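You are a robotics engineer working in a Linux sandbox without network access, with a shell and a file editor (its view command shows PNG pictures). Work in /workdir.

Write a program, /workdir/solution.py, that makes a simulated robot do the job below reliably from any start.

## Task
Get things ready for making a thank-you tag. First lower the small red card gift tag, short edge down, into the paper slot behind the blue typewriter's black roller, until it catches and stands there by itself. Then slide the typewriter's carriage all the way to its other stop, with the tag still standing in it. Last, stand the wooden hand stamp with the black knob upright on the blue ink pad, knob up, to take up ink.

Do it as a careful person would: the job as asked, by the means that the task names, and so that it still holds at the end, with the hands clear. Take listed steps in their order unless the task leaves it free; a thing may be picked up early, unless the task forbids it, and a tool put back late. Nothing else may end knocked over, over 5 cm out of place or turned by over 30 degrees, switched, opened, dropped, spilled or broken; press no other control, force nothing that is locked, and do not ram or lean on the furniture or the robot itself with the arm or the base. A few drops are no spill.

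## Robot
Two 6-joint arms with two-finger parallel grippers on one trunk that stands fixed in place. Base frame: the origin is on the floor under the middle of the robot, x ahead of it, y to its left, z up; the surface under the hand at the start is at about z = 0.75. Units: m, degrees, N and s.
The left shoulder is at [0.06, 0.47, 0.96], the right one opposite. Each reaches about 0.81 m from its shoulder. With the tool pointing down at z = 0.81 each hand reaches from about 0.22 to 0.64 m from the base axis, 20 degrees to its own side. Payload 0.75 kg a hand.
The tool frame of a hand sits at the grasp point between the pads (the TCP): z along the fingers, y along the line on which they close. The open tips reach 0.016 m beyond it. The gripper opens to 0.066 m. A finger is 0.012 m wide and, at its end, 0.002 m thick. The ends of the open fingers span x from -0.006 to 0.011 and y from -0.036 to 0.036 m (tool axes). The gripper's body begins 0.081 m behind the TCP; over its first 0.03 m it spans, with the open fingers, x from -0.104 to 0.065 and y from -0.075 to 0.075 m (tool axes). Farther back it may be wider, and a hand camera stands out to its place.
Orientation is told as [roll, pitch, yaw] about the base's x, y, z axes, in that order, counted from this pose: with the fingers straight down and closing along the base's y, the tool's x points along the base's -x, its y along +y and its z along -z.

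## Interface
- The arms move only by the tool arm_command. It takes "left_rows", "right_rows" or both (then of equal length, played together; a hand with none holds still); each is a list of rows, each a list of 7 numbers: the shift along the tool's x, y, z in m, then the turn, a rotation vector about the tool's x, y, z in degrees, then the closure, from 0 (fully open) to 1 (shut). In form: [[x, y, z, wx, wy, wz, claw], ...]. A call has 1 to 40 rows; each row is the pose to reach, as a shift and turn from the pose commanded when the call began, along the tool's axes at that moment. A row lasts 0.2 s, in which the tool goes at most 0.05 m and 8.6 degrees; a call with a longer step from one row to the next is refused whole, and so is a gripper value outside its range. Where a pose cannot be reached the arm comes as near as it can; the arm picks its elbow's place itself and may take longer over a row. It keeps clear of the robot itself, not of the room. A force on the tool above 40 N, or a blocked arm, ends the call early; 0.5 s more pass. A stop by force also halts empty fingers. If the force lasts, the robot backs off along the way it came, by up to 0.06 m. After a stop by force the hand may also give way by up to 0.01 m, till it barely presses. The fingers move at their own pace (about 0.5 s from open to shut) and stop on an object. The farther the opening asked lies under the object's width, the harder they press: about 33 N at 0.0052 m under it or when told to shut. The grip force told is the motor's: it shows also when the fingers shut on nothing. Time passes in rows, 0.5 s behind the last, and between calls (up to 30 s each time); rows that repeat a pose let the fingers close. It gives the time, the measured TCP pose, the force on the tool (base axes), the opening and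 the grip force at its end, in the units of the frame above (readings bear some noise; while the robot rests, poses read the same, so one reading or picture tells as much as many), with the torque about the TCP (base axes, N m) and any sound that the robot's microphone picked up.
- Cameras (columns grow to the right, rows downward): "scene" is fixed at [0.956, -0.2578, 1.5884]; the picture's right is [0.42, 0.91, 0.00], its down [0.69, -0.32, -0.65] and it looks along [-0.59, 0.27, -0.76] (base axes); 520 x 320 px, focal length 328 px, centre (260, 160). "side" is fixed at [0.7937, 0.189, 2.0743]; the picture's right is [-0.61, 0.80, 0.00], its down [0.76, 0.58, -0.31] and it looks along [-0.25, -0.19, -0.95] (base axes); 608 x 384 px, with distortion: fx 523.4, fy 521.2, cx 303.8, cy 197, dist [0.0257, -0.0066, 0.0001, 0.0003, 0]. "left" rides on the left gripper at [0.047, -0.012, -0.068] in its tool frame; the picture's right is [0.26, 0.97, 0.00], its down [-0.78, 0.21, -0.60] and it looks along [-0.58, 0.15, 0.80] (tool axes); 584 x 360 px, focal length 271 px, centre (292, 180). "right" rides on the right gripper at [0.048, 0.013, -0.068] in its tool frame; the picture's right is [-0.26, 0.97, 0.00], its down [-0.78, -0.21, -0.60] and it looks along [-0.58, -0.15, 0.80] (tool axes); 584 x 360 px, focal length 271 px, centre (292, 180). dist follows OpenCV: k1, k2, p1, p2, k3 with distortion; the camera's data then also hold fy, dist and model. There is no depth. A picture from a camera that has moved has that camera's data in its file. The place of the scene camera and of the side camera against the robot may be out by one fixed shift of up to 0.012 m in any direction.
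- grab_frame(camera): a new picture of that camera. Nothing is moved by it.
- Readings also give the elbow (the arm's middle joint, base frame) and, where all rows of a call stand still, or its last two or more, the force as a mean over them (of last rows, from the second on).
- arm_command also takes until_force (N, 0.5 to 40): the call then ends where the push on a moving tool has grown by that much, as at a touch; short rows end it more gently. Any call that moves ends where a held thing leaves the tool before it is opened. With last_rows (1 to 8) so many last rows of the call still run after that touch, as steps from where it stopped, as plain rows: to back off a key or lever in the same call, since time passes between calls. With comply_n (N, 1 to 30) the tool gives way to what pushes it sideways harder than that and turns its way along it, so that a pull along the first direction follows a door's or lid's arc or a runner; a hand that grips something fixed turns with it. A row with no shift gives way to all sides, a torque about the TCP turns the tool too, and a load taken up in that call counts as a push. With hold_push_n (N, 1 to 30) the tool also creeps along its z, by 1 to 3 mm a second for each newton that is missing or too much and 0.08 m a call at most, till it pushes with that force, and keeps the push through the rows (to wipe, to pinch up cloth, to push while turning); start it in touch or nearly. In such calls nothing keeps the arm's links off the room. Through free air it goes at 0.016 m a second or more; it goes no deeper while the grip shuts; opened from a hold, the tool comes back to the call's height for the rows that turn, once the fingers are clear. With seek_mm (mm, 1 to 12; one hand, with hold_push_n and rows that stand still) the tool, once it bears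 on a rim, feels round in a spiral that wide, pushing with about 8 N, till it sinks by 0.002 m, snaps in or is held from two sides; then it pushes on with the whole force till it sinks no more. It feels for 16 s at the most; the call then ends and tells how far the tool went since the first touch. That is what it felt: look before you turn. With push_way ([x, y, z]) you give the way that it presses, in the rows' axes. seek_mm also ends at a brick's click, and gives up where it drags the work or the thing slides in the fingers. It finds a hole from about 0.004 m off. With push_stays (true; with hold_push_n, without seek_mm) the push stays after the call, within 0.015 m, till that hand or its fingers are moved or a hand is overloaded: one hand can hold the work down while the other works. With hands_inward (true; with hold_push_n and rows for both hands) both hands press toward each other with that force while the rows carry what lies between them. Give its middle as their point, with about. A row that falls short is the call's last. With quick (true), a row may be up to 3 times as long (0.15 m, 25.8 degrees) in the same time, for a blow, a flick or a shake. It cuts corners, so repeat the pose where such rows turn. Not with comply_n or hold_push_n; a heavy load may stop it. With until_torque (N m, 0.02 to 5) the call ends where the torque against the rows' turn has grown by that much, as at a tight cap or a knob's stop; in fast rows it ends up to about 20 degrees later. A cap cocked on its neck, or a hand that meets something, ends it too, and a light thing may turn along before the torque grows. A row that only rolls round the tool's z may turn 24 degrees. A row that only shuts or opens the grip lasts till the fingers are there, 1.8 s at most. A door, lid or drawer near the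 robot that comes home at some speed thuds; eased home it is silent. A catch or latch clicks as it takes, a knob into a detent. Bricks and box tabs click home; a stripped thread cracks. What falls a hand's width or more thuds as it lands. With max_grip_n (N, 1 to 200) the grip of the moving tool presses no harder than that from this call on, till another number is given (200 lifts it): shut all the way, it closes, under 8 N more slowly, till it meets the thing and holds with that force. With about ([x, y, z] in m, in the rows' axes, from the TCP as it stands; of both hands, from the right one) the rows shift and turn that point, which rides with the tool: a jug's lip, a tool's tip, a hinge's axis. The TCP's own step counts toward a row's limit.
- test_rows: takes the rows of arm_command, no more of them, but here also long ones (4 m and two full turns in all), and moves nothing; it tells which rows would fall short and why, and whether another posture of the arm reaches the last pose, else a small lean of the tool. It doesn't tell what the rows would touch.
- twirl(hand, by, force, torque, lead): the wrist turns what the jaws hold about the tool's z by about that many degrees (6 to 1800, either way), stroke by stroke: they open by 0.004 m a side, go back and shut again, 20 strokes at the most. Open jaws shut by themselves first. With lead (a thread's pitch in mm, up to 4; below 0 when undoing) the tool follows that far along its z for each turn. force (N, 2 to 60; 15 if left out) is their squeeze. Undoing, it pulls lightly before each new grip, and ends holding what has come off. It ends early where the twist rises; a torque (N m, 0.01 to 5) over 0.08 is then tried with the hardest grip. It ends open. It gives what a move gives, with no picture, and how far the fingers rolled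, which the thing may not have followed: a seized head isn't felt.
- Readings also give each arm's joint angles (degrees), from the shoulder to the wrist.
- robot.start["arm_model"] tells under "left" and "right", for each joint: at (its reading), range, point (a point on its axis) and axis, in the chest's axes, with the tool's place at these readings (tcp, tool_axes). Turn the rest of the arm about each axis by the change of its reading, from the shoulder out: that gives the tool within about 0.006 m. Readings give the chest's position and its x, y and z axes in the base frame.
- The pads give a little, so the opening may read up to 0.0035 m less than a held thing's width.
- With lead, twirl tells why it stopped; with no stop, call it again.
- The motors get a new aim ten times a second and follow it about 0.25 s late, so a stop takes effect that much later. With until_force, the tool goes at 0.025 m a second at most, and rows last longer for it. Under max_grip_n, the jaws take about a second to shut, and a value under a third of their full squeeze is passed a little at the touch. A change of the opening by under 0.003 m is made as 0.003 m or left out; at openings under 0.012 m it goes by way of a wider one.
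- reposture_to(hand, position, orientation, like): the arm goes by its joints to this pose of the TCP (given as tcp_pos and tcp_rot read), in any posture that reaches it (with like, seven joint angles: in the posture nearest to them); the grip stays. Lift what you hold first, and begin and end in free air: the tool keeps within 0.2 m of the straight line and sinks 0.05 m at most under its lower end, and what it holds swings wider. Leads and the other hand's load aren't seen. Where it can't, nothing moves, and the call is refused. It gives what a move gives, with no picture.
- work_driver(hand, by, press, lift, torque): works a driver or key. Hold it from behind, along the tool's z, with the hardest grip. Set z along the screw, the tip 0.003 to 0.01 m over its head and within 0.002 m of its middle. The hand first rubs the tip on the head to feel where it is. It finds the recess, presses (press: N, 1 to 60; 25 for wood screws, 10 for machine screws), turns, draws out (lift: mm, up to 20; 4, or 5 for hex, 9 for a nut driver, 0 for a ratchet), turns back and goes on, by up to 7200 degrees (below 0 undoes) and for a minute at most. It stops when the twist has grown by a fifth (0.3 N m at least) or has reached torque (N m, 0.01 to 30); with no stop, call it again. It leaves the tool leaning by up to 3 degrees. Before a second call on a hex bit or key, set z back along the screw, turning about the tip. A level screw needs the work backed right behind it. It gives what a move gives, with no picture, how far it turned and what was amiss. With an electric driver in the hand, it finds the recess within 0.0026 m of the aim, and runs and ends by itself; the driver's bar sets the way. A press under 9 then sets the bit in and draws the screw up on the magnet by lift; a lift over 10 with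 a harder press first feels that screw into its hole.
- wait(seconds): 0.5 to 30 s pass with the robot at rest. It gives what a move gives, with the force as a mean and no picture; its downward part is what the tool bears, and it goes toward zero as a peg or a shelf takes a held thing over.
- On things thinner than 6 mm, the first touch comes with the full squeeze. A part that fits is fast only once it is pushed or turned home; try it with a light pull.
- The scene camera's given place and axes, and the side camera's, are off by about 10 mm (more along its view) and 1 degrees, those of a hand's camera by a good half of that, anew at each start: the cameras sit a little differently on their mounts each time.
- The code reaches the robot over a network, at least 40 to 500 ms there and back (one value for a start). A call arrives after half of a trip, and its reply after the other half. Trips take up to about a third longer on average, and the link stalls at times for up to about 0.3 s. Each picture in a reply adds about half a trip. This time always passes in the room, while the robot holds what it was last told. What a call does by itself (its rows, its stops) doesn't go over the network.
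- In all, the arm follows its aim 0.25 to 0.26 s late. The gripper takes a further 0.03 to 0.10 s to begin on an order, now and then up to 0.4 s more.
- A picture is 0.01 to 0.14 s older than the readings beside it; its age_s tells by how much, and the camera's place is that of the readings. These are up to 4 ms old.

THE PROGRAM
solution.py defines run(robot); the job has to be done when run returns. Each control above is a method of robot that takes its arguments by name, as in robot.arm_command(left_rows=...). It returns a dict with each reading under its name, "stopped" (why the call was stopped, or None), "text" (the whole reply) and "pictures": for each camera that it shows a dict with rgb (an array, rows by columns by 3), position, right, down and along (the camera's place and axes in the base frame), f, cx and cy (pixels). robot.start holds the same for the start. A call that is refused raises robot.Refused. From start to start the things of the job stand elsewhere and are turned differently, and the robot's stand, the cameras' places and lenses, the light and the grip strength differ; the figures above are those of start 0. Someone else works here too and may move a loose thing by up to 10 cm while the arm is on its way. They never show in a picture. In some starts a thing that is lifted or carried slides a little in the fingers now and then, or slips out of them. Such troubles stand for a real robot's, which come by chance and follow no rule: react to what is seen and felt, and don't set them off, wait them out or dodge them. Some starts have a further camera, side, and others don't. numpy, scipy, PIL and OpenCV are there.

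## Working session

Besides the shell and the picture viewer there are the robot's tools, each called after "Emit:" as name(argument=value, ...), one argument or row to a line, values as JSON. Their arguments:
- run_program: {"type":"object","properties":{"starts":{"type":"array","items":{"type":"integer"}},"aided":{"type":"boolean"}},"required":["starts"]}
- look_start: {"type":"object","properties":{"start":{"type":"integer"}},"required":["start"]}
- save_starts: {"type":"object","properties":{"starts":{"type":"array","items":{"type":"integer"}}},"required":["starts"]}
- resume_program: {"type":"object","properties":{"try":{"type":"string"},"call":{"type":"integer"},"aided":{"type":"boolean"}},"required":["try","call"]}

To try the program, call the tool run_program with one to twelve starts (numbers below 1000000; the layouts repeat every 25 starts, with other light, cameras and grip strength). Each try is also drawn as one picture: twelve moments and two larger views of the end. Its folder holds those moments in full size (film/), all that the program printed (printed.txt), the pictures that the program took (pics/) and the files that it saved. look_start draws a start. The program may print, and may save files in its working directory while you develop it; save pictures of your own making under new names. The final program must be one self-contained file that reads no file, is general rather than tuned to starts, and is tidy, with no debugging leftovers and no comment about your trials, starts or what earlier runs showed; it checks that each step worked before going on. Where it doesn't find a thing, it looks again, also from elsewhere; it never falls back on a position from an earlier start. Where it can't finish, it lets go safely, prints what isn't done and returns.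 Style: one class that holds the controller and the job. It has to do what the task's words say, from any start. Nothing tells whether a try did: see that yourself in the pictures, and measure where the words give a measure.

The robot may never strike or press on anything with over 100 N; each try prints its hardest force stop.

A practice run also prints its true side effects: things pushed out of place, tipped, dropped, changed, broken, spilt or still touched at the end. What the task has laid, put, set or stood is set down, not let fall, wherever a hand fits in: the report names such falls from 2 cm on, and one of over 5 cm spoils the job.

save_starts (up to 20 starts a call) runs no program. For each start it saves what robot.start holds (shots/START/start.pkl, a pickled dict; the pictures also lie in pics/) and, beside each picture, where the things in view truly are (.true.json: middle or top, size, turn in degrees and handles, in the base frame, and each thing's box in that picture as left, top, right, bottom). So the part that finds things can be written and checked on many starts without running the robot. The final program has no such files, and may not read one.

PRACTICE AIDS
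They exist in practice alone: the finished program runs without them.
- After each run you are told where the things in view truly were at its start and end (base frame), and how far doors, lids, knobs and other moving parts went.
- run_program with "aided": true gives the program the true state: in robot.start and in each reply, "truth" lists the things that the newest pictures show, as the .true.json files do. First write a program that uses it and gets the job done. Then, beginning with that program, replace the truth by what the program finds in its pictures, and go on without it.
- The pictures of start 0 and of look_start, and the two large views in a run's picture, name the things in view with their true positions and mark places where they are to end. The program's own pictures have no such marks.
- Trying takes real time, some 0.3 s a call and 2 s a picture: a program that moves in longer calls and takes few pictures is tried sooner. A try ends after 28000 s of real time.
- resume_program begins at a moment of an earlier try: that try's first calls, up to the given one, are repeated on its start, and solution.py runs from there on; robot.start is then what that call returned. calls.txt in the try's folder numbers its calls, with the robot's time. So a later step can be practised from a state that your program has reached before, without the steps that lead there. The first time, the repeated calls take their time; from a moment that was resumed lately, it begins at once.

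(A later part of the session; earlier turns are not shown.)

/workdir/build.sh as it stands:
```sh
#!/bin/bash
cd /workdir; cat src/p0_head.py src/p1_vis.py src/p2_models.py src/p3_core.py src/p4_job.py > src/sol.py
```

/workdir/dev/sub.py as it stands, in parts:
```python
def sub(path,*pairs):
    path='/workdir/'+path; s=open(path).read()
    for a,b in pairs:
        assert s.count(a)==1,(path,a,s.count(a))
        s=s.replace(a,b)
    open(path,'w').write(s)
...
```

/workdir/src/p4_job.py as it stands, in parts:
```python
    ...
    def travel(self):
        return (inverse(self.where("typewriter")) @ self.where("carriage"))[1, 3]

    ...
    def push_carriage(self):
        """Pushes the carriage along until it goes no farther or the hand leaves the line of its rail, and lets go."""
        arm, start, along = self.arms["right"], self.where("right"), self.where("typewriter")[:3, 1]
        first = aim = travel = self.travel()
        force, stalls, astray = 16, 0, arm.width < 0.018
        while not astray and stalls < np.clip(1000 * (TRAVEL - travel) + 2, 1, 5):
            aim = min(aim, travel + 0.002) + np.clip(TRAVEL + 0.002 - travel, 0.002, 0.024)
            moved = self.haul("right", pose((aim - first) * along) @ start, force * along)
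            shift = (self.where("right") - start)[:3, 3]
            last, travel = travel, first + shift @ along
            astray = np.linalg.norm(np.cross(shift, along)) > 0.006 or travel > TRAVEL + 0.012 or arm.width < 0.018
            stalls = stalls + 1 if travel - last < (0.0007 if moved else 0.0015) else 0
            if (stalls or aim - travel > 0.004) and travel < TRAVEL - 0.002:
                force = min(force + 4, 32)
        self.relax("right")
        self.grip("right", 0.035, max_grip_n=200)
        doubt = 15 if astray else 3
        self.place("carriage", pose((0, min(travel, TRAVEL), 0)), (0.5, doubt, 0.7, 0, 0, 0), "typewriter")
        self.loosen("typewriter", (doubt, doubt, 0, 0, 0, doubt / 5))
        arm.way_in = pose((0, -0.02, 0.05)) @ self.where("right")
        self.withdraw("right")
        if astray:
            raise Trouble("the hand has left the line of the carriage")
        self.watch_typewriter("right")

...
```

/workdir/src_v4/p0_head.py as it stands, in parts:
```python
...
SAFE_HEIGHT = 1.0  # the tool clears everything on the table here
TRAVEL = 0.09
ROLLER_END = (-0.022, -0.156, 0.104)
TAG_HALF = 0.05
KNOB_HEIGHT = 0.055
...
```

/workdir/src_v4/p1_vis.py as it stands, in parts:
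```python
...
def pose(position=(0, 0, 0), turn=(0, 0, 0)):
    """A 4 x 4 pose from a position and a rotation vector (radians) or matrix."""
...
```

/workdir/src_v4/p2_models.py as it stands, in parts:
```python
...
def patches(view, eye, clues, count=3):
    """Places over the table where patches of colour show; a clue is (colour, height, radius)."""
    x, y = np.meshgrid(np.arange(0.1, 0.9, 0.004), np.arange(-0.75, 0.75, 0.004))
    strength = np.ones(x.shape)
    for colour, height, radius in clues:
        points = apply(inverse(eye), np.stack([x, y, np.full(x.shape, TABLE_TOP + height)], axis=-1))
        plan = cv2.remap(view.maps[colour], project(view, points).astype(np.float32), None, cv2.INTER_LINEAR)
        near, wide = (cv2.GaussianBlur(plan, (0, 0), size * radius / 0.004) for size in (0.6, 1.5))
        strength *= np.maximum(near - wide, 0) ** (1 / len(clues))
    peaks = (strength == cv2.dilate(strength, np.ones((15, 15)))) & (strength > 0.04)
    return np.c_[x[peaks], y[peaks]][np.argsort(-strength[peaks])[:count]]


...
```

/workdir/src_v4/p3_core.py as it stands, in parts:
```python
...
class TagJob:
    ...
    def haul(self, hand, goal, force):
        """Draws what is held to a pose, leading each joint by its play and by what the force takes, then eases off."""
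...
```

View /workdir/view/m.png

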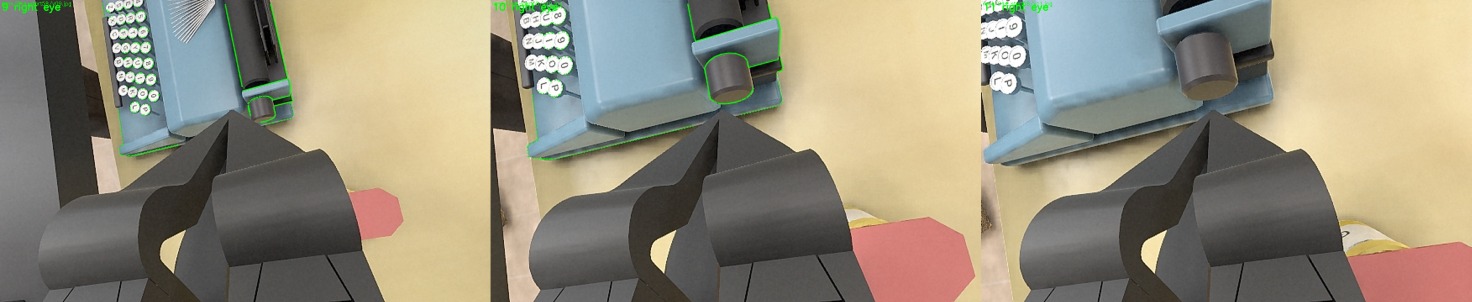

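```bash
cd /workdir && python3 - <<'E'
import sys; sys.path.insert(0,'dev')
from sub import sub
sub('src/p2_models.py',('np.arange(0.1, 0.9, 0.004), np.arange(-0.75, 0.75, 0.004)','np.arange(0.1, 0.86, 0.004), np.arange(-0.64, 0.64, 0.004)'))
E
./build.sh && cp dev/wrap_dbg.py solution.py && python3 -c "
import sys; sys.path.insert(0,'src'); import sol" && grep -n 'take_roller' src/sol.py && cat solution.py
```

```text
1088:    def take_roller(self):
1131:            self.take_roller()
import sys; sys.path.insert(0,'/workdir/dev')
from dbg import run
```

Emit:
run_program(
  starts=[50,1,58,32],
)

```text
start 50: the program ran to its end; ended at 271 s after 138 calls; force stops 9, the hardest at 40 N; side effects: none; picture: runs/045_start50/film.png
truly, at the start (base frame, m): gift tag middle [0.58, -0.33, 0.819], turned -90.0 degrees; typewriter paper slot top [0.536, -0.05, 0.833], turned -90.0 degrees; typewriter carriage middle [0.519, -0.048, 0.846], slid to 0.0 (shut 0.0, open 0.09); thanks stamp middle [0.274, 0.17, 0.784], turned 156.0 degrees; blue ink pad middle [0.665, 0.217, 0.757], turned 18.0 degrees; digit 8 key middle [0.378, -0.095, 0.819], slid to -0.0 (shut 0.0, open 0.009); digit 9 key middle [0.378, -0.117, 0.819], slid to -0.0 (shut 0.0, open 0.009); digit 7 key middle [0.378, -0.072, 0.819], slid to -0.0 (shut 0.0, open 0.009); letter i key middle [0.357, -0.106, 0.81], slid to -0.0 (shut 0.0, open 0.009); digit 0 key middle [0.378, -0.14, 0.819], slid to -0.0 (shut 0.0, open 0.009); letter u key middle [0.357, -0.084, 0.81], slid to -0.0 (shut 0.0, open 0.009); letter o key middle [0.357, -0.129, 0.81], slid to -0.0 (shut 0.0, open 0.009); digit 6 key middle [0.378, -0.05, 0.819], slid to -0.0 (shut 0.0, open 0.009); letter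 y key middle [0.357, -0.061, 0.81], slid to -0.0 (shut 0.0, open 0.009); letter p key middle [0.357, -0.151, 0.81], slid to -0.0 (shut 0.0, open 0.009); letter j key middle [0.336, -0.095, 0.801], slid to -0.0 (shut 0.0, open 0.009)
truly, at the end (base frame, m): gift tag middle [0.539, 0.035, 0.883], turned -90.0 degrees; typewriter paper slot top [0.536, 0.039, 0.833], turned -90.0 degrees; typewriter carriage middle [0.519, 0.041, 0.846], slid to 0.0891 (shut 0.0, open 0.09); thanks stamp middle [0.663, 0.217, 0.799], turned -132.0 degrees; blue ink pad middle [0.665, 0.217, 0.757], turned 18.0 degrees; gum arabic pot middle [0.58, -0.33, 0.784], turned -90.0 degrees; letter p key middle [0.357, -0.151, 0.81], slid to -0.0 (shut 0.0, open 0.009); digit 0 key middle [0.378, -0.14, 0.819], slid to -0.0 (shut 0.0, open 0.009); letter l key middle [0.336, -0.14, 0.801], slid to -0.0 (shut 0.0, open 0.009); letter o key middle [0.357, -0.129, 0.81], slid to -0.0 (shut 0.0, open 0.009); digit 9 key middle [0.378, -0.117, 0.819], slid to -0.0 (shut 0.0, open 0.009); letter k key middle [0.336, -0.117, 0.801], slid to -0.0 (shut 0.0, open 0.009); letter i key middle [0.357, -0.106, 0.81], slid to -0.0 (shut 0.0, open 0.009); digit 8 key middle [0.378, -0.095, 0.819], slid to -0.0 (shut 0.0, open 0.009); letter m key middle [0.315, -0.106, 0.792], slid to -0.0 (shut 0.0, open 0.009); letter j key middle [0.336, -0.095, 0.801], slid to -0.0 (shut 0.0, open 0.009)
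truly, parts that move: typewriter carriage slides from 0 (shut) to 90 (open) mm: 0 at the start, 0 to 89.1 on the way, 89.1 at the end; digit 8 key slides from 0 (shut) to 9 (open) mm: -0 at the start, -0 to -0 on the way, -0 at the end; digit 9 key slides from 0 (shut) to 9 (open) mm: -0 at the start, -0 to -0 on the way, -0 at the end; digit 7 key slides from 0 (shut) to 9 (open) mm: -0 at the start, -0 to -0 on the way, -0 at the end; letter i key slides from 0 (shut) to 9 (open) mm: -0 at the start, -0 to -0 on the way, -0 at the end; digit 0 key slides from 0 (shut) to 9 (open) mm: -0 at the start, -0 to -0 on the way, -0 at the end; letter u key slides from 0 (shut) to 9 (open) mm: -0 at the start, -0 to -0 on the way, -0 at the end; letter o key slides from 0 (shut) to 9 (open) mm: -0 at the start, -0 to -0 on the way, -0 at the end
The job is done.

start 1: the program ran to its end; ended at 199 s after 124 calls; force stops 0; side effects: none; picture: runs/045_start1/film.png
truly, at the start (base frame, m): gift tag middle [0.53, -0.28, 0.819], turned -90.0 degrees; typewriter paper slot top [0.486, 0.0, 0.833], turned -90.0 degrees; typewriter carriage middle [0.469, 0.002, 0.846], slid to 0.0 (shut 0.0, open 0.09); thanks stamp middle [0.422, 0.219, 0.784], turned 175.0 degrees; blue ink pad middle [0.568, 0.219, 0.757], turned 112.0 degrees; digit 0 key middle [0.328, -0.09, 0.819], slid to -0.0 (shut 0.0, open 0.009); digit 9 key middle [0.328, -0.068, 0.819], slid to -0.0 (shut 0.0, open 0.009); digit 8 key middle [0.328, -0.045, 0.819], slid to -0.0 (shut 0.0, open 0.009); letter o key middle [0.307, -0.079, 0.81], slid to -0.0 (shut 0.0, open 0.009); letter p key middle [0.307, -0.101, 0.81], slid to -0.0 (shut 0.0, open 0.009); letter i key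 middle [0.307, -0.056, 0.81], slid to -0.0 (shut 0.0, open 0.009); digit 7 key middle [0.328, -0.023, 0.819], slid to -0.0 (shut 0.0, open 0.009); letter u key middle [0.307, -0.034, 0.81], slid to -0.0 (shut 0.0, open 0.009); letter l key middle [0.286, -0.09, 0.801], slid to -0.0 (shut 0.0, open 0.009); letter k key middle [0.286, -0.068, 0.801], slid to -0.0 (shut 0.0, open 0.009); digit 6 key middle [0.328, 0.0, 0.819], slid to -0.0 (shut 0.0, open 0.009)
truly, at the end (base frame, m): gift tag middle [0.489, 0.086, 0.883], turned -90.0 degrees; typewriter paper slot top [0.486, 0.09, 0.833], turned -90.0 degrees; typewriter carriage middle [0.469, 0.092, 0.846], slid to 0.09 (shut 0.0, open 0.09); thanks stamp middle [0.568, 0.219, 0.799], turned -158.0 degrees; blue ink pad middle [0.568, 0.219, 0.757], turned 112.0 degrees; gum arabic pot middle [0.53, -0.28, 0.784], turned -90.0 degrees; digit 1 key middle [0.328, 0.112, 0.819], slid to -0.0 (shut 0.0, open 0.009); letter q key middle [0.307, 0.101, 0.81], slid to -0.0 (shut 0.0, open 0.009); digit 2 key middle [0.328, 0.09, 0.819], slid to -0.0 (shut 0.0, open 0.009); letter p key middle [0.307, -0.101, 0.81], slid to -0.0 (shut 0.0, open 0.009); digit 0 key middle [0.328, -0.09, 0.819], slid to -0.0 (shut 0.0, open 0.009); letter a key middle [0.286, 0.09, 0.801], slid to -0.0 (shut 0.0, open 0.009); letter w key middle [0.307, 0.079, 0.81], slid to -0.0 (shut 0.0, open 0.009); digit 3 key middle [0.328, 0.067, 0.819], slid to -0.0 (shut 0.0, open 0.009); letter l key middle [0.286, -0.09, 0.801], slid to -0.0 (shut 0.0, open 0.009); letter o key middle [0.307, -0.079, 0.81], slid to -0.0 (shut 0.0, open 0.009)
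truly, parts that move: typewriter carriage slides from 0 (shut) to 90 (open) mm: 0 at the start, 0 to 90 on the way, 90 at the end; digit 0 key slides from 0 (shut) to 9 (open) mm: -0 at the start, -0 to -0 on the way, -0 at the end; digit 9 key slides from 0 (shut) to 9 (open) mm: -0 at the start, -0 to -0 on the way, -0 at the end; digit 8 key slides from 0 (shut) to 9 (open) mm: -0 at the start, -0 to -0 on the way, -0 at the end; letter o key slides from 0 (shut) to 9 (open) mm: -0 at the start, -0 to -0 on the way, -0 at the end; letter p key slides from 0 (shut) to 9 (open) mm: -0 at the start, -0 to -0 on the way, -0 at the end; letter i key slides from 0 (shut) to 9 (open) mm: -0 at the start, -0 to -0 on the way, -0 at the end; digit 7 key slides from 0 (shut) to 9 (open) mm: -0 at the start, -0 to -0 on the way, -0 at the end
The job is done.

start 58: the program ran to its end; ended at 231 s after 128 calls; force stops 0; side effects: none; picture: runs/045_start58/film.png
truly, at the start (base frame, m): gift tag middle [0.53, -0.33, 0.819], turned -90.0 degrees; typewriter paper slot top [0.486, -0.05, 0.833], turned -90.0 degrees; typewriter carriage middle [0.469, -0.048, 0.846], slid to 0.0 (shut 0.0, open 0.09); thanks stamp middle [0.333, 0.181, 0.784], turned -110.0 degrees; blue ink pad middle [0.519, 0.255, 0.757], turned -25.0 degrees; digit 7 key middle [0.328, -0.073, 0.819], slid to -0.0 (shut 0.0, open 0.009); digit 8 key middle [0.328, -0.095, 0.819], slid to -0.0 (shut 0.0, open 0.009); digit 6 key middle [0.328, -0.05, 0.819], slid to -0.0 (shut 0.0, open 0.009); digit 9 key middle [0.328, -0.118, 0.819], slid to -0.0 (shut 0.0, open 0.009); digit 5 key middle [0.328, -0.028, 0.819], slid to -0.0 (shut 0.0, open 0.009); digit 0 key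 middle [0.328, -0.14, 0.819], slid to -0.0 (shut 0.0, open 0.009); digit 4 key middle [0.328, -0.005, 0.819], slid to -0.0 (shut 0.0, open 0.009); letter u key middle [0.307, -0.084, 0.81], slid to -0.0 (shut 0.0, open 0.009); letter y key middle [0.307, -0.061, 0.81], slid to -0.0 (shut 0.0, open 0.009); letter i key middle [0.307, -0.106, 0.81], slid to -0.0 (shut 0.0, open 0.009); letter o key middle [0.307, -0.129, 0.81], slid to -0.0 (shut 0.0, open 0.009)
truly, at the end (base frame, m): gift tag middle [0.489, 0.036, 0.883], turned -90.0 degrees; typewriter paper slot top [0.486, 0.04, 0.833], turned -90.0 degrees; typewriter carriage middle [0.469, 0.042, 0.846], slid to 0.09 (shut 0.0, open 0.09); thanks stamp middle [0.521, 0.256, 0.799], turned 156.0 degrees; blue ink pad middle [0.519, 0.255, 0.757], turned -25.0 degrees; gum arabic pot middle [0.53, -0.33, 0.784], turned -90.0 degrees; letter p key middle [0.307, -0.151, 0.81], slid to -0.0 (shut 0.0, open 0.009); digit 0 key middle [0.328, -0.14, 0.819], slid to -0.0 (shut 0.0, open 0.009); letter o key middle [0.307, -0.129, 0.81], slid to -0.0 (shut 0.0, open 0.009); letter l key middle [0.286, -0.14, 0.801], slid to -0.0 (shut 0.0, open 0.009); digit 9 key middle [0.328, -0.118, 0.819], slid to -0.0 (shut 0.0, open 0.009); letter i key middle [0.307, -0.106, 0.81], slid to -0.0 (shut 0.0, open 0.009); letter k key middle [0.286, -0.118, 0.801], slid to -0.0 (shut 0.0, open 0.009); digit 8 key middle [0.328, -0.095, 0.819], slid to -0.0 (shut 0.0, open 0.009); letter j key middle [0.286, -0.095, 0.801], slid to -0.0 (shut 0.0, open 0.009); letter u key middle [0.307, -0.084, 0.81], slid to -0.0 (shut 0.0, open 0.009)
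truly, parts that move: typewriter carriage slides from 0 (shut) to 90 (open) mm: 0 at the start, 0 to 90 on the way, 90 at the end; digit 7 key slides from 0 (shut) to 9 (open) mm: -0 at the start, -0 to -0 on the way, -0 at the end; digit 8 key slides from 0 (shut) to 9 (open) mm: -0 at the start, -0 to -0 on the way, -0 at the end; digit 6 key slides from 0 (shut) to 9 (open) mm: -0 at the start, -0 to -0 on the way, -0 at the end; digit 9 key slides from 0 (shut) to 9 (open) mm: -0 at the start, -0 to -0 on the way, -0 at the end; digit 5 key slides from 0 (shut) to 9 (open) mm: -0 at the start, -0 to -0 on the way, -0 at the end; digit 0 key slides from 0 (shut) to 9 (open) mm: -0 at the start, -0 to -0 on the way, -0 at the end; digit 4 key slides from 0 (shut) to 9 (open) mm: -0 at the start, -0 to -0 on the way, -0 at the end
The job is done.

start 32: the program ran to its end; ended at 237 s after 134 calls; force stops 0; side effects: none; picture: runs/045_start32/film.png
truly, at the start (base frame, m): gift tag middle [0.58, -0.33, 0.819], turned -90.0 degrees; typewriter paper slot top [0.536, -0.05, 0.833], turned -90.0 degrees; typewriter carriage middle [0.519, -0.048, 0.846], slid to 0.0 (shut 0.0, open 0.09); thanks stamp middle [0.452, 0.22, 0.784], turned -128.0 degrees; blue ink pad middle [0.665, 0.221, 0.757], turned -44.0 degrees; digit 8 key middle [0.378, -0.095, 0.819], slid to -0.0 (shut 0.0, open 0.009); digit 9 key middle [0.378, -0.117, 0.819], slid to -0.0 (shut 0.0, open 0.009); digit 7 key middle [0.378, -0.072, 0.819], slid to -0.0 (shut 0.0, open 0.009); digit 0 key middle [0.378, -0.14, 0.819], slid to -0.0 (shut 0.0, open 0.009); digit 6 key middle [0.378, -0.05, 0.819], slid to -0.0 (shut 0.0, open 0.009); letter i key middle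 [0.357, -0.106, 0.81], slid to -0.0 (shut 0.0, open 0.009); letter u key middle [0.357, -0.084, 0.81], slid to -0.0 (shut 0.0, open 0.009); letter o key middle [0.357, -0.129, 0.81], slid to -0.0 (shut 0.0, open 0.009); letter y key middle [0.357, -0.061, 0.81], slid to -0.0 (shut 0.0, open 0.009); digit 5 key middle [0.378, -0.027, 0.819], slid to -0.0 (shut 0.0, open 0.009); letter p key middle [0.357, -0.151, 0.81], slid to -0.0 (shut 0.0, open 0.009)
truly, at the end (base frame, m): gift tag middle [0.538, 0.032, 0.883], turned -90.0 degrees; typewriter paper slot top [0.536, 0.04, 0.833], turned -90.0 degrees; typewriter carriage middle [0.519, 0.042, 0.846], slid to 0.09 (shut 0.0, open 0.09); thanks stamp middle [0.665, 0.219, 0.799], turned -89.0 degrees; blue ink pad middle [0.665, 0.221, 0.757], turned -44.0 degrees; gum arabic pot middle [0.58, -0.33, 0.784], turned -90.0 degrees; letter p key middle [0.357, -0.151, 0.81], slid to -0.0 (shut 0.0, open 0.009); digit 0 key middle [0.378, -0.14, 0.819], slid to -0.0 (shut 0.0, open 0.009); letter l key middle [0.336, -0.14, 0.801], slid to -0.0 (shut 0.0, open 0.009); letter o key middle [0.357, -0.129, 0.81], slid to -0.0 (shut 0.0, open 0.009); digit 9 key middle [0.378, -0.117, 0.819], slid to -0.0 (shut 0.0, open 0.009); letter k key middle [0.336, -0.117, 0.801], slid to -0.0 (shut 0.0, open 0.009); letter i key middle [0.357, -0.106, 0.81], slid to -0.0 (shut 0.0, open 0.009); digit 8 key middle [0.378, -0.095, 0.819], slid to -0.0 (shut 0.0, open 0.009); letter m key middle [0.315, -0.106, 0.792], slid to -0.0 (shut 0.0, open 0.009); letter j key middle [0.336, -0.095, 0.801], slid to -0.0 (shut 0.0, open 0.009)
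truly, parts that move: typewriter carriage slides from 0 (shut) to 90 (open) mm: 0 at the start, 0 to 90 on the way, 90 at the end; digit 8 key slides from 0 (shut) to 9 (open) mm: -0 at the start, -0 to -0 on the way, -0 at the end; digit 9 key slides from 0 (shut) to 9 (open) mm: -0 at the start, -0 to -0 on the way, -0 at the end; digit 7 key slides from 0 (shut) to 9 (open) mm: -0 at the start, -0 to -0 on the way, -0 at the end; digit 0 key slides from 0 (shut) to 9 (open) mm: -0 at the start, -0 to -0 on the way, -0 at the end; digit 6 key slides from 0 (shut) to 9 (open) mm: -0 at the start, -0 to -0 on the way, -0 at the end; letter i key slides from 0 (shut) to 9 (open) mm: -0 at the start, -0 to -0 on the way, -0 at the end; letter u key slides from 0 (shut) to 9 (open) mm: -0 at the start, -0 to -0 on the way, -0 at the end
The job is done.
```

```bash
cd /workdir && for s in 50 58 1 32; do grep 'r haul\|r relax' runs/045_start$s/log.txt | sed 's/  */ /g; s/stopped in row/STOP/' | cut -c1-170; echo; done
```

```text
r haul 514 -184 853 | e 0.4 -6.7 -1.0 0.9 | q 19 33 94 54 44 68 | lag -2.74 0.20 0.44 -2.01 -0.33 0.85 | F -7 -21 9 M -0.30 -0.10 -0.19 t 139 
r haul 514 -165 853 | e 0.2 -5.0 -1.0 0.8 | q 22 34 92 54 43 71 | lag -3.26 0.29 0.43 -2.00 -0.48 0.76 | F -0 -21 8 M -0.23 -0.07 0.02 t 142 
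r haul 514 -144 853 | e 0.0 -4.4 -1.1 0.6 | q 24 35 89 54 42 74 | lag -3.97 0.43 0.38 -1.84 -0.27 0.61 | F 4 -22 8 M -0.27 0.19 0.21 t 145 
r haul 515 -122 853 | e 0.3 -20.1 -1.0 0.5 | q 24 36 89 54 42 74 | lag 0.00 0.00 0.00 0.00 0.00 0.00 | F 11 5 -0 M -0.14 -0.25 -0.27 t 147 STOP 5 (right hand): the force 
r haul 515 -116 853 | e -0.1 -17.6 -0.8 1.5 | q 26 36 87 51 41 77 | lag 0.00 0.00 0.00 0.00 0.00 0.00 | F 4 3 -0 M -0.27 -0.25 -0.24 t 150 STOP 15 (right hand): the force
r haul 515 -114 853 | e 0.1 -12.4 -0.8 1.6 | q 27 36 86 50 41 79 | lag 0.00 0.00 0.00 0.00 0.00 0.00 | F 7 4 1 M -0.19 -0.36 -0.36 t 154 STOP 14 (right hand): the force o
r haul 515 -114 853 | e 0.1 -9.7 -0.7 1.7 | q 27 37 86 50 41 79 | lag 0.00 0.00 0.00 0.00 0.00 0.00 | F 6 2 1 M -0.18 -0.33 -0.27 t 157 STOP 14 (right hand): the force on
r haul 515 -114 853 | e 0.2 -8.0 -1.0 1.7 | q 27 37 86 50 41 79 | lag 0.00 0.00 0.00 0.00 0.00 0.00 | F 4 3 0 M -0.16 -0.38 -0.34 t 160 STOP 14 (right hand): the force on
r haul 515 -114 853 | e -0.1 -6.4 -0.8 1.6 | q 27 37 86 50 41 79 | lag 0.00 0.00 0.00 0.00 0.00 0.00 | F 0 -1 1 M -0.05 -0.54 -0.35 t 164 STOP 14 (right hand): the force 
r haul 515 -114 853 | e -0.1 -5.9 -0.8 1.6 | q 27 37 86 50 41 79 | lag 0.00 0.00 0.00 0.00 0.00 0.00 | F 1 -0 1 M -0.07 -0.38 -0.28 t 167 STOP 14 (right hand): the force 
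r haul 515 -114 853 | e 0.1 -4.0 -1.0 1.2 | q 27 37 85 51 41 79 | lag 0.00 0.00 0.00 0.00 0.00 0.00 | F -1 -1 2 M -0.09 -0.47 -0.36 t 171 STOP 16 (right hand): the force 
r haul 515 -114 853 | e 0.1 -1.7 -0.9 0.8 | q 27 37 85 52 41 78 | lag -5.02 0.54 0.34 -2.12 -0.70 0.63 | F 16 -22 0 M -0.43 0.47 0.35 t 175 
r haul 515 -112 853 | e 0.3 -4.0 -1.1 0.9 | q 27 37 85 52 41 78 | lag 0.00 0.00 0.00 0.00 0.00 0.00 | F 2 -0 1 M -0.24 -0.30 -0.17 t 177 STOP 5 (right hand): the force on
r relax 515 -116 852 | e -0.1 -0.1 0.1 0.1 | q 27 37 85 52 41 78 | lag -0.02 1.47 0.34 -0.26 0.10 -0.03 | F -1 -2 -8 t 178 

r haul 465 -179 854 | e -0.3 3.6 0.2 0.2 | q 23 26 105 60 40 59 | lag -1.21 0.70 0.29 -0.77 -1.02 1.25 | F 3 -7 2 M -0.38 -0.19 -0.39 t 164 
r haul 465 -155 854 | e -0.9 3.0 0.7 0.2 | q 26 28 102 60 39 63 | lag -1.30 0.63 0.32 -1.02 -0.85 1.41 | F 2 -7 2 M -0.19 -0.28 -0.32 t 167 
r haul 465 -131 854 | e -0.5 3.0 0.4 0.2 | q 29 29 100 59 38 66 | lag -1.41 0.74 0.34 -0.59 -0.86 0.92 | F -1 -8 1 M -0.15 -0.37 -0.49 t 170 
r haul 465 -115 854 | e -0.6 1.4 0.7 0.1 | q 31 30 97 58 37 68 | lag -1.60 0.67 0.34 -1.02 -0.57 1.13 | F -0 -9 3 M -0.33 -0.20 -0.39 t 173 
r haul 465 -113 854 | e -0.3 -0.4 0.6 0.3 | q 31 30 97 57 37 69 | lag -1.78 0.59 0.38 -1.45 -0.39 1.31 | F -2 -14 7 M -0.31 -0.46 -0.54 t 175 
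r haul 465 -111 854 | e -0.3 -2.4 0.6 0.3 | q 31 30 97 57 37 69 | lag -2.00 0.44 0.65 -1.33 -0.29 0.98 | F -1 -15 7 M -0.24 -0.35 -0.42 t 177 
r relax 465 -113 855 | e -0.1 -0.4 -0.1 0.1 | q 31 30 97 57 37 69 | lag -0.02 1.38 0.48 -0.19 -0.12 0.05 | F 3 2 -1 t 178 

r haul 466 -129 855 | e 0.1 -2.3 -0.7 0.5 | q 28 30 99 57 40 68 | lag -2.09 0.49 0.38 -1.22 -0.38 0.66 | F 2 -14 6 M -0.21 -0.09 -0.21 t 144 
r haul 466 -105 855 | e 0.4 -2.1 -0.8 0.4 | q 31 32 96 56 39 72 | lag -2.13 0.57 0.29 -1.22 -0.26 0.75 | F 3 -14 7 M -0.28 -0.14 -0.22 t 146 
r haul 466 -81 855 | e 0.4 -2.6 -0.9 0.3 | q 33 34 92 54 38 76 | lag -2.24 0.61 0.30 -1.15 -0.06 0.60 | F 6 -12 6 M -0.18 0.13 0.05 t 149 
r haul 466 -59 855 | e 0.4 -2.8 -0.8 0.4 | q 35 36 88 52 37 80 | lag -2.28 0.63 0.23 -1.31 0.14 0.72 | F 8 -12 7 M -0.10 0.28 0.19 t 152 
r haul 466 -58 855 | e 0.5 -3.6 -0.9 0.6 | q 35 36 88 52 37 80 | lag -2.31 0.55 0.32 -1.57 0.10 0.78 | F 0 -17 8 M -0.11 -0.18 -0.27 t 154 
r relax 466 -61 854 | e -0.1 -0.1 0.1 0.1 | q 35 36 88 52 37 80 | lag -0.01 1.49 0.40 -0.10 0.14 -0.09 | F 2 1 1 t 155 

r haul 508 -184 854 | e -0.3 -3.9 -0.3 1.1 | q 18 32 95 60 43 66 | lag -2.39 0.46 0.51 -1.84 -0.50 0.77 | F -12 -18 4 M -0.30 -0.49 -0.47 t 142 
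r haul 508 -162 854 | e -0.2 -5.2 -0.3 1.0 | q 20 33 93 59 42 69 | lag -2.60 0.47 0.54 -1.85 -0.22 0.69 | F -2 -18 8 M -0.45 0.06 0.10 t 145 
r haul 508 -141 854 | e -0.3 -3.0 -0.1 1.0 | q 23 34 91 59 41 71 | lag -3.09 0.61 0.40 -1.86 -0.37 0.67 | F 1 -19 7 M -0.43 0.08 0.06 t 148 
r haul 508 -118 854 | e -0.6 -1.6 -0.3 0.8 | q 26 36 88 58 40 74 | lag -3.01 0.76 0.33 -1.48 -0.28 0.46 | F 11 -14 7 M -0.29 0.51 0.55 t 151 
r haul 508 -115 854 | e -0.5 -1.9 0.0 0.8 | q 26 36 87 58 40 75 | lag -3.00 0.66 0.40 -1.65 -0.40 0.58 | F 2 -18 7 M -0.37 0.15 0.21 t 153 
r haul 508 -113 854 | e -0.4 -2.5 -0.4 0.9 | q 26 36 87 58 40 75 | lag -3.03 0.65 0.45 -1.77 -0.44 0.61 | F 5 -19 8 M -0.33 0.17 0.23 t 155 
r haul 508 -111 854 | e -0.4 -3.9 -0.4 1.0 | q 26 36 87 58 40 76 | lag -3.15 0.54 0.62 -1.89 -0.40 0.55 | F -3 -22 9 M -0.29 -0.12 -0.01 t 157 
r relax 507 -115 854 | e 0.4 -0.9 0.4 0.1 | q 26 36 87 57 40 76 | lag -0.12 1.50 0.21 -0.37 0.30 -0.11 | F 7 0 3 t 158 
```

```bash
cd /workdir && python3 - <<'E'
import sys; sys.path.insert(0,'dev')
from sub import sub
sub('src/p4_job.py',('''        first = aim = travel = self.travel()
        force, stalls, astray = 16, 0, arm.width < 0.018
''','''        first = travel = self.travel()
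        lag, stalls, astray = 0, 0, arm.width < 0.018
'''),('''            aim = min(aim, travel + 0.002) + np.clip(TRAVEL + 0.002 - travel, 0.002, 0.024)
            moved = self.haul("right", pose((aim - first) * along) @ start, force * along)
''','''            aim = travel + lag + np.clip(TRAVEL + 0.002 - travel, 0.003, 0.024)
            moved = self.haul("right", pose((aim - first) * along) @ start, CARRIAGE_PUSH * along)
'''),('''            if (stalls or aim - travel > 0.004) and travel < TRAVEL - 0.002:
                force = min(force + 4, 32)
''','''            lag = np.clip(aim - travel, 0, 0.012)
'''))
sub('src/p0_head.py',('TRAVEL = 0.09\n','TRAVEL = 0.09\nCARRIAGE_PUSH = 17  # N\n'))
E
./build.sh; cat dev/hauls.py
```

```text
import sys,glob,re
rows=[]
for run in sorted(sum([glob.glob('/workdir/runs/'+p+'*') for p in sys.argv[1:]],[])):
    try: L=open(run+'/log.txt').read().split('\n')
    except: continue
    s=int(run.split('start')[1]); out=[]
    for l in L:
        if l.startswith('r haul'):
            p=l.split('|'); e=p[1].split()[1:4]; F=p[4].split()[1:4]; lag=p[3].split()[1]
            out.append(('STOP' if 'stopped' in l else f'{F[0]},{F[1]},{F[2]}')+f'({float(e[1]):.0f})')
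    if out: rows.append((s%25,s,run.split('/')[-1][:3],' '.join(out[:7])))
for r in sorted(rows): print(*r)
```

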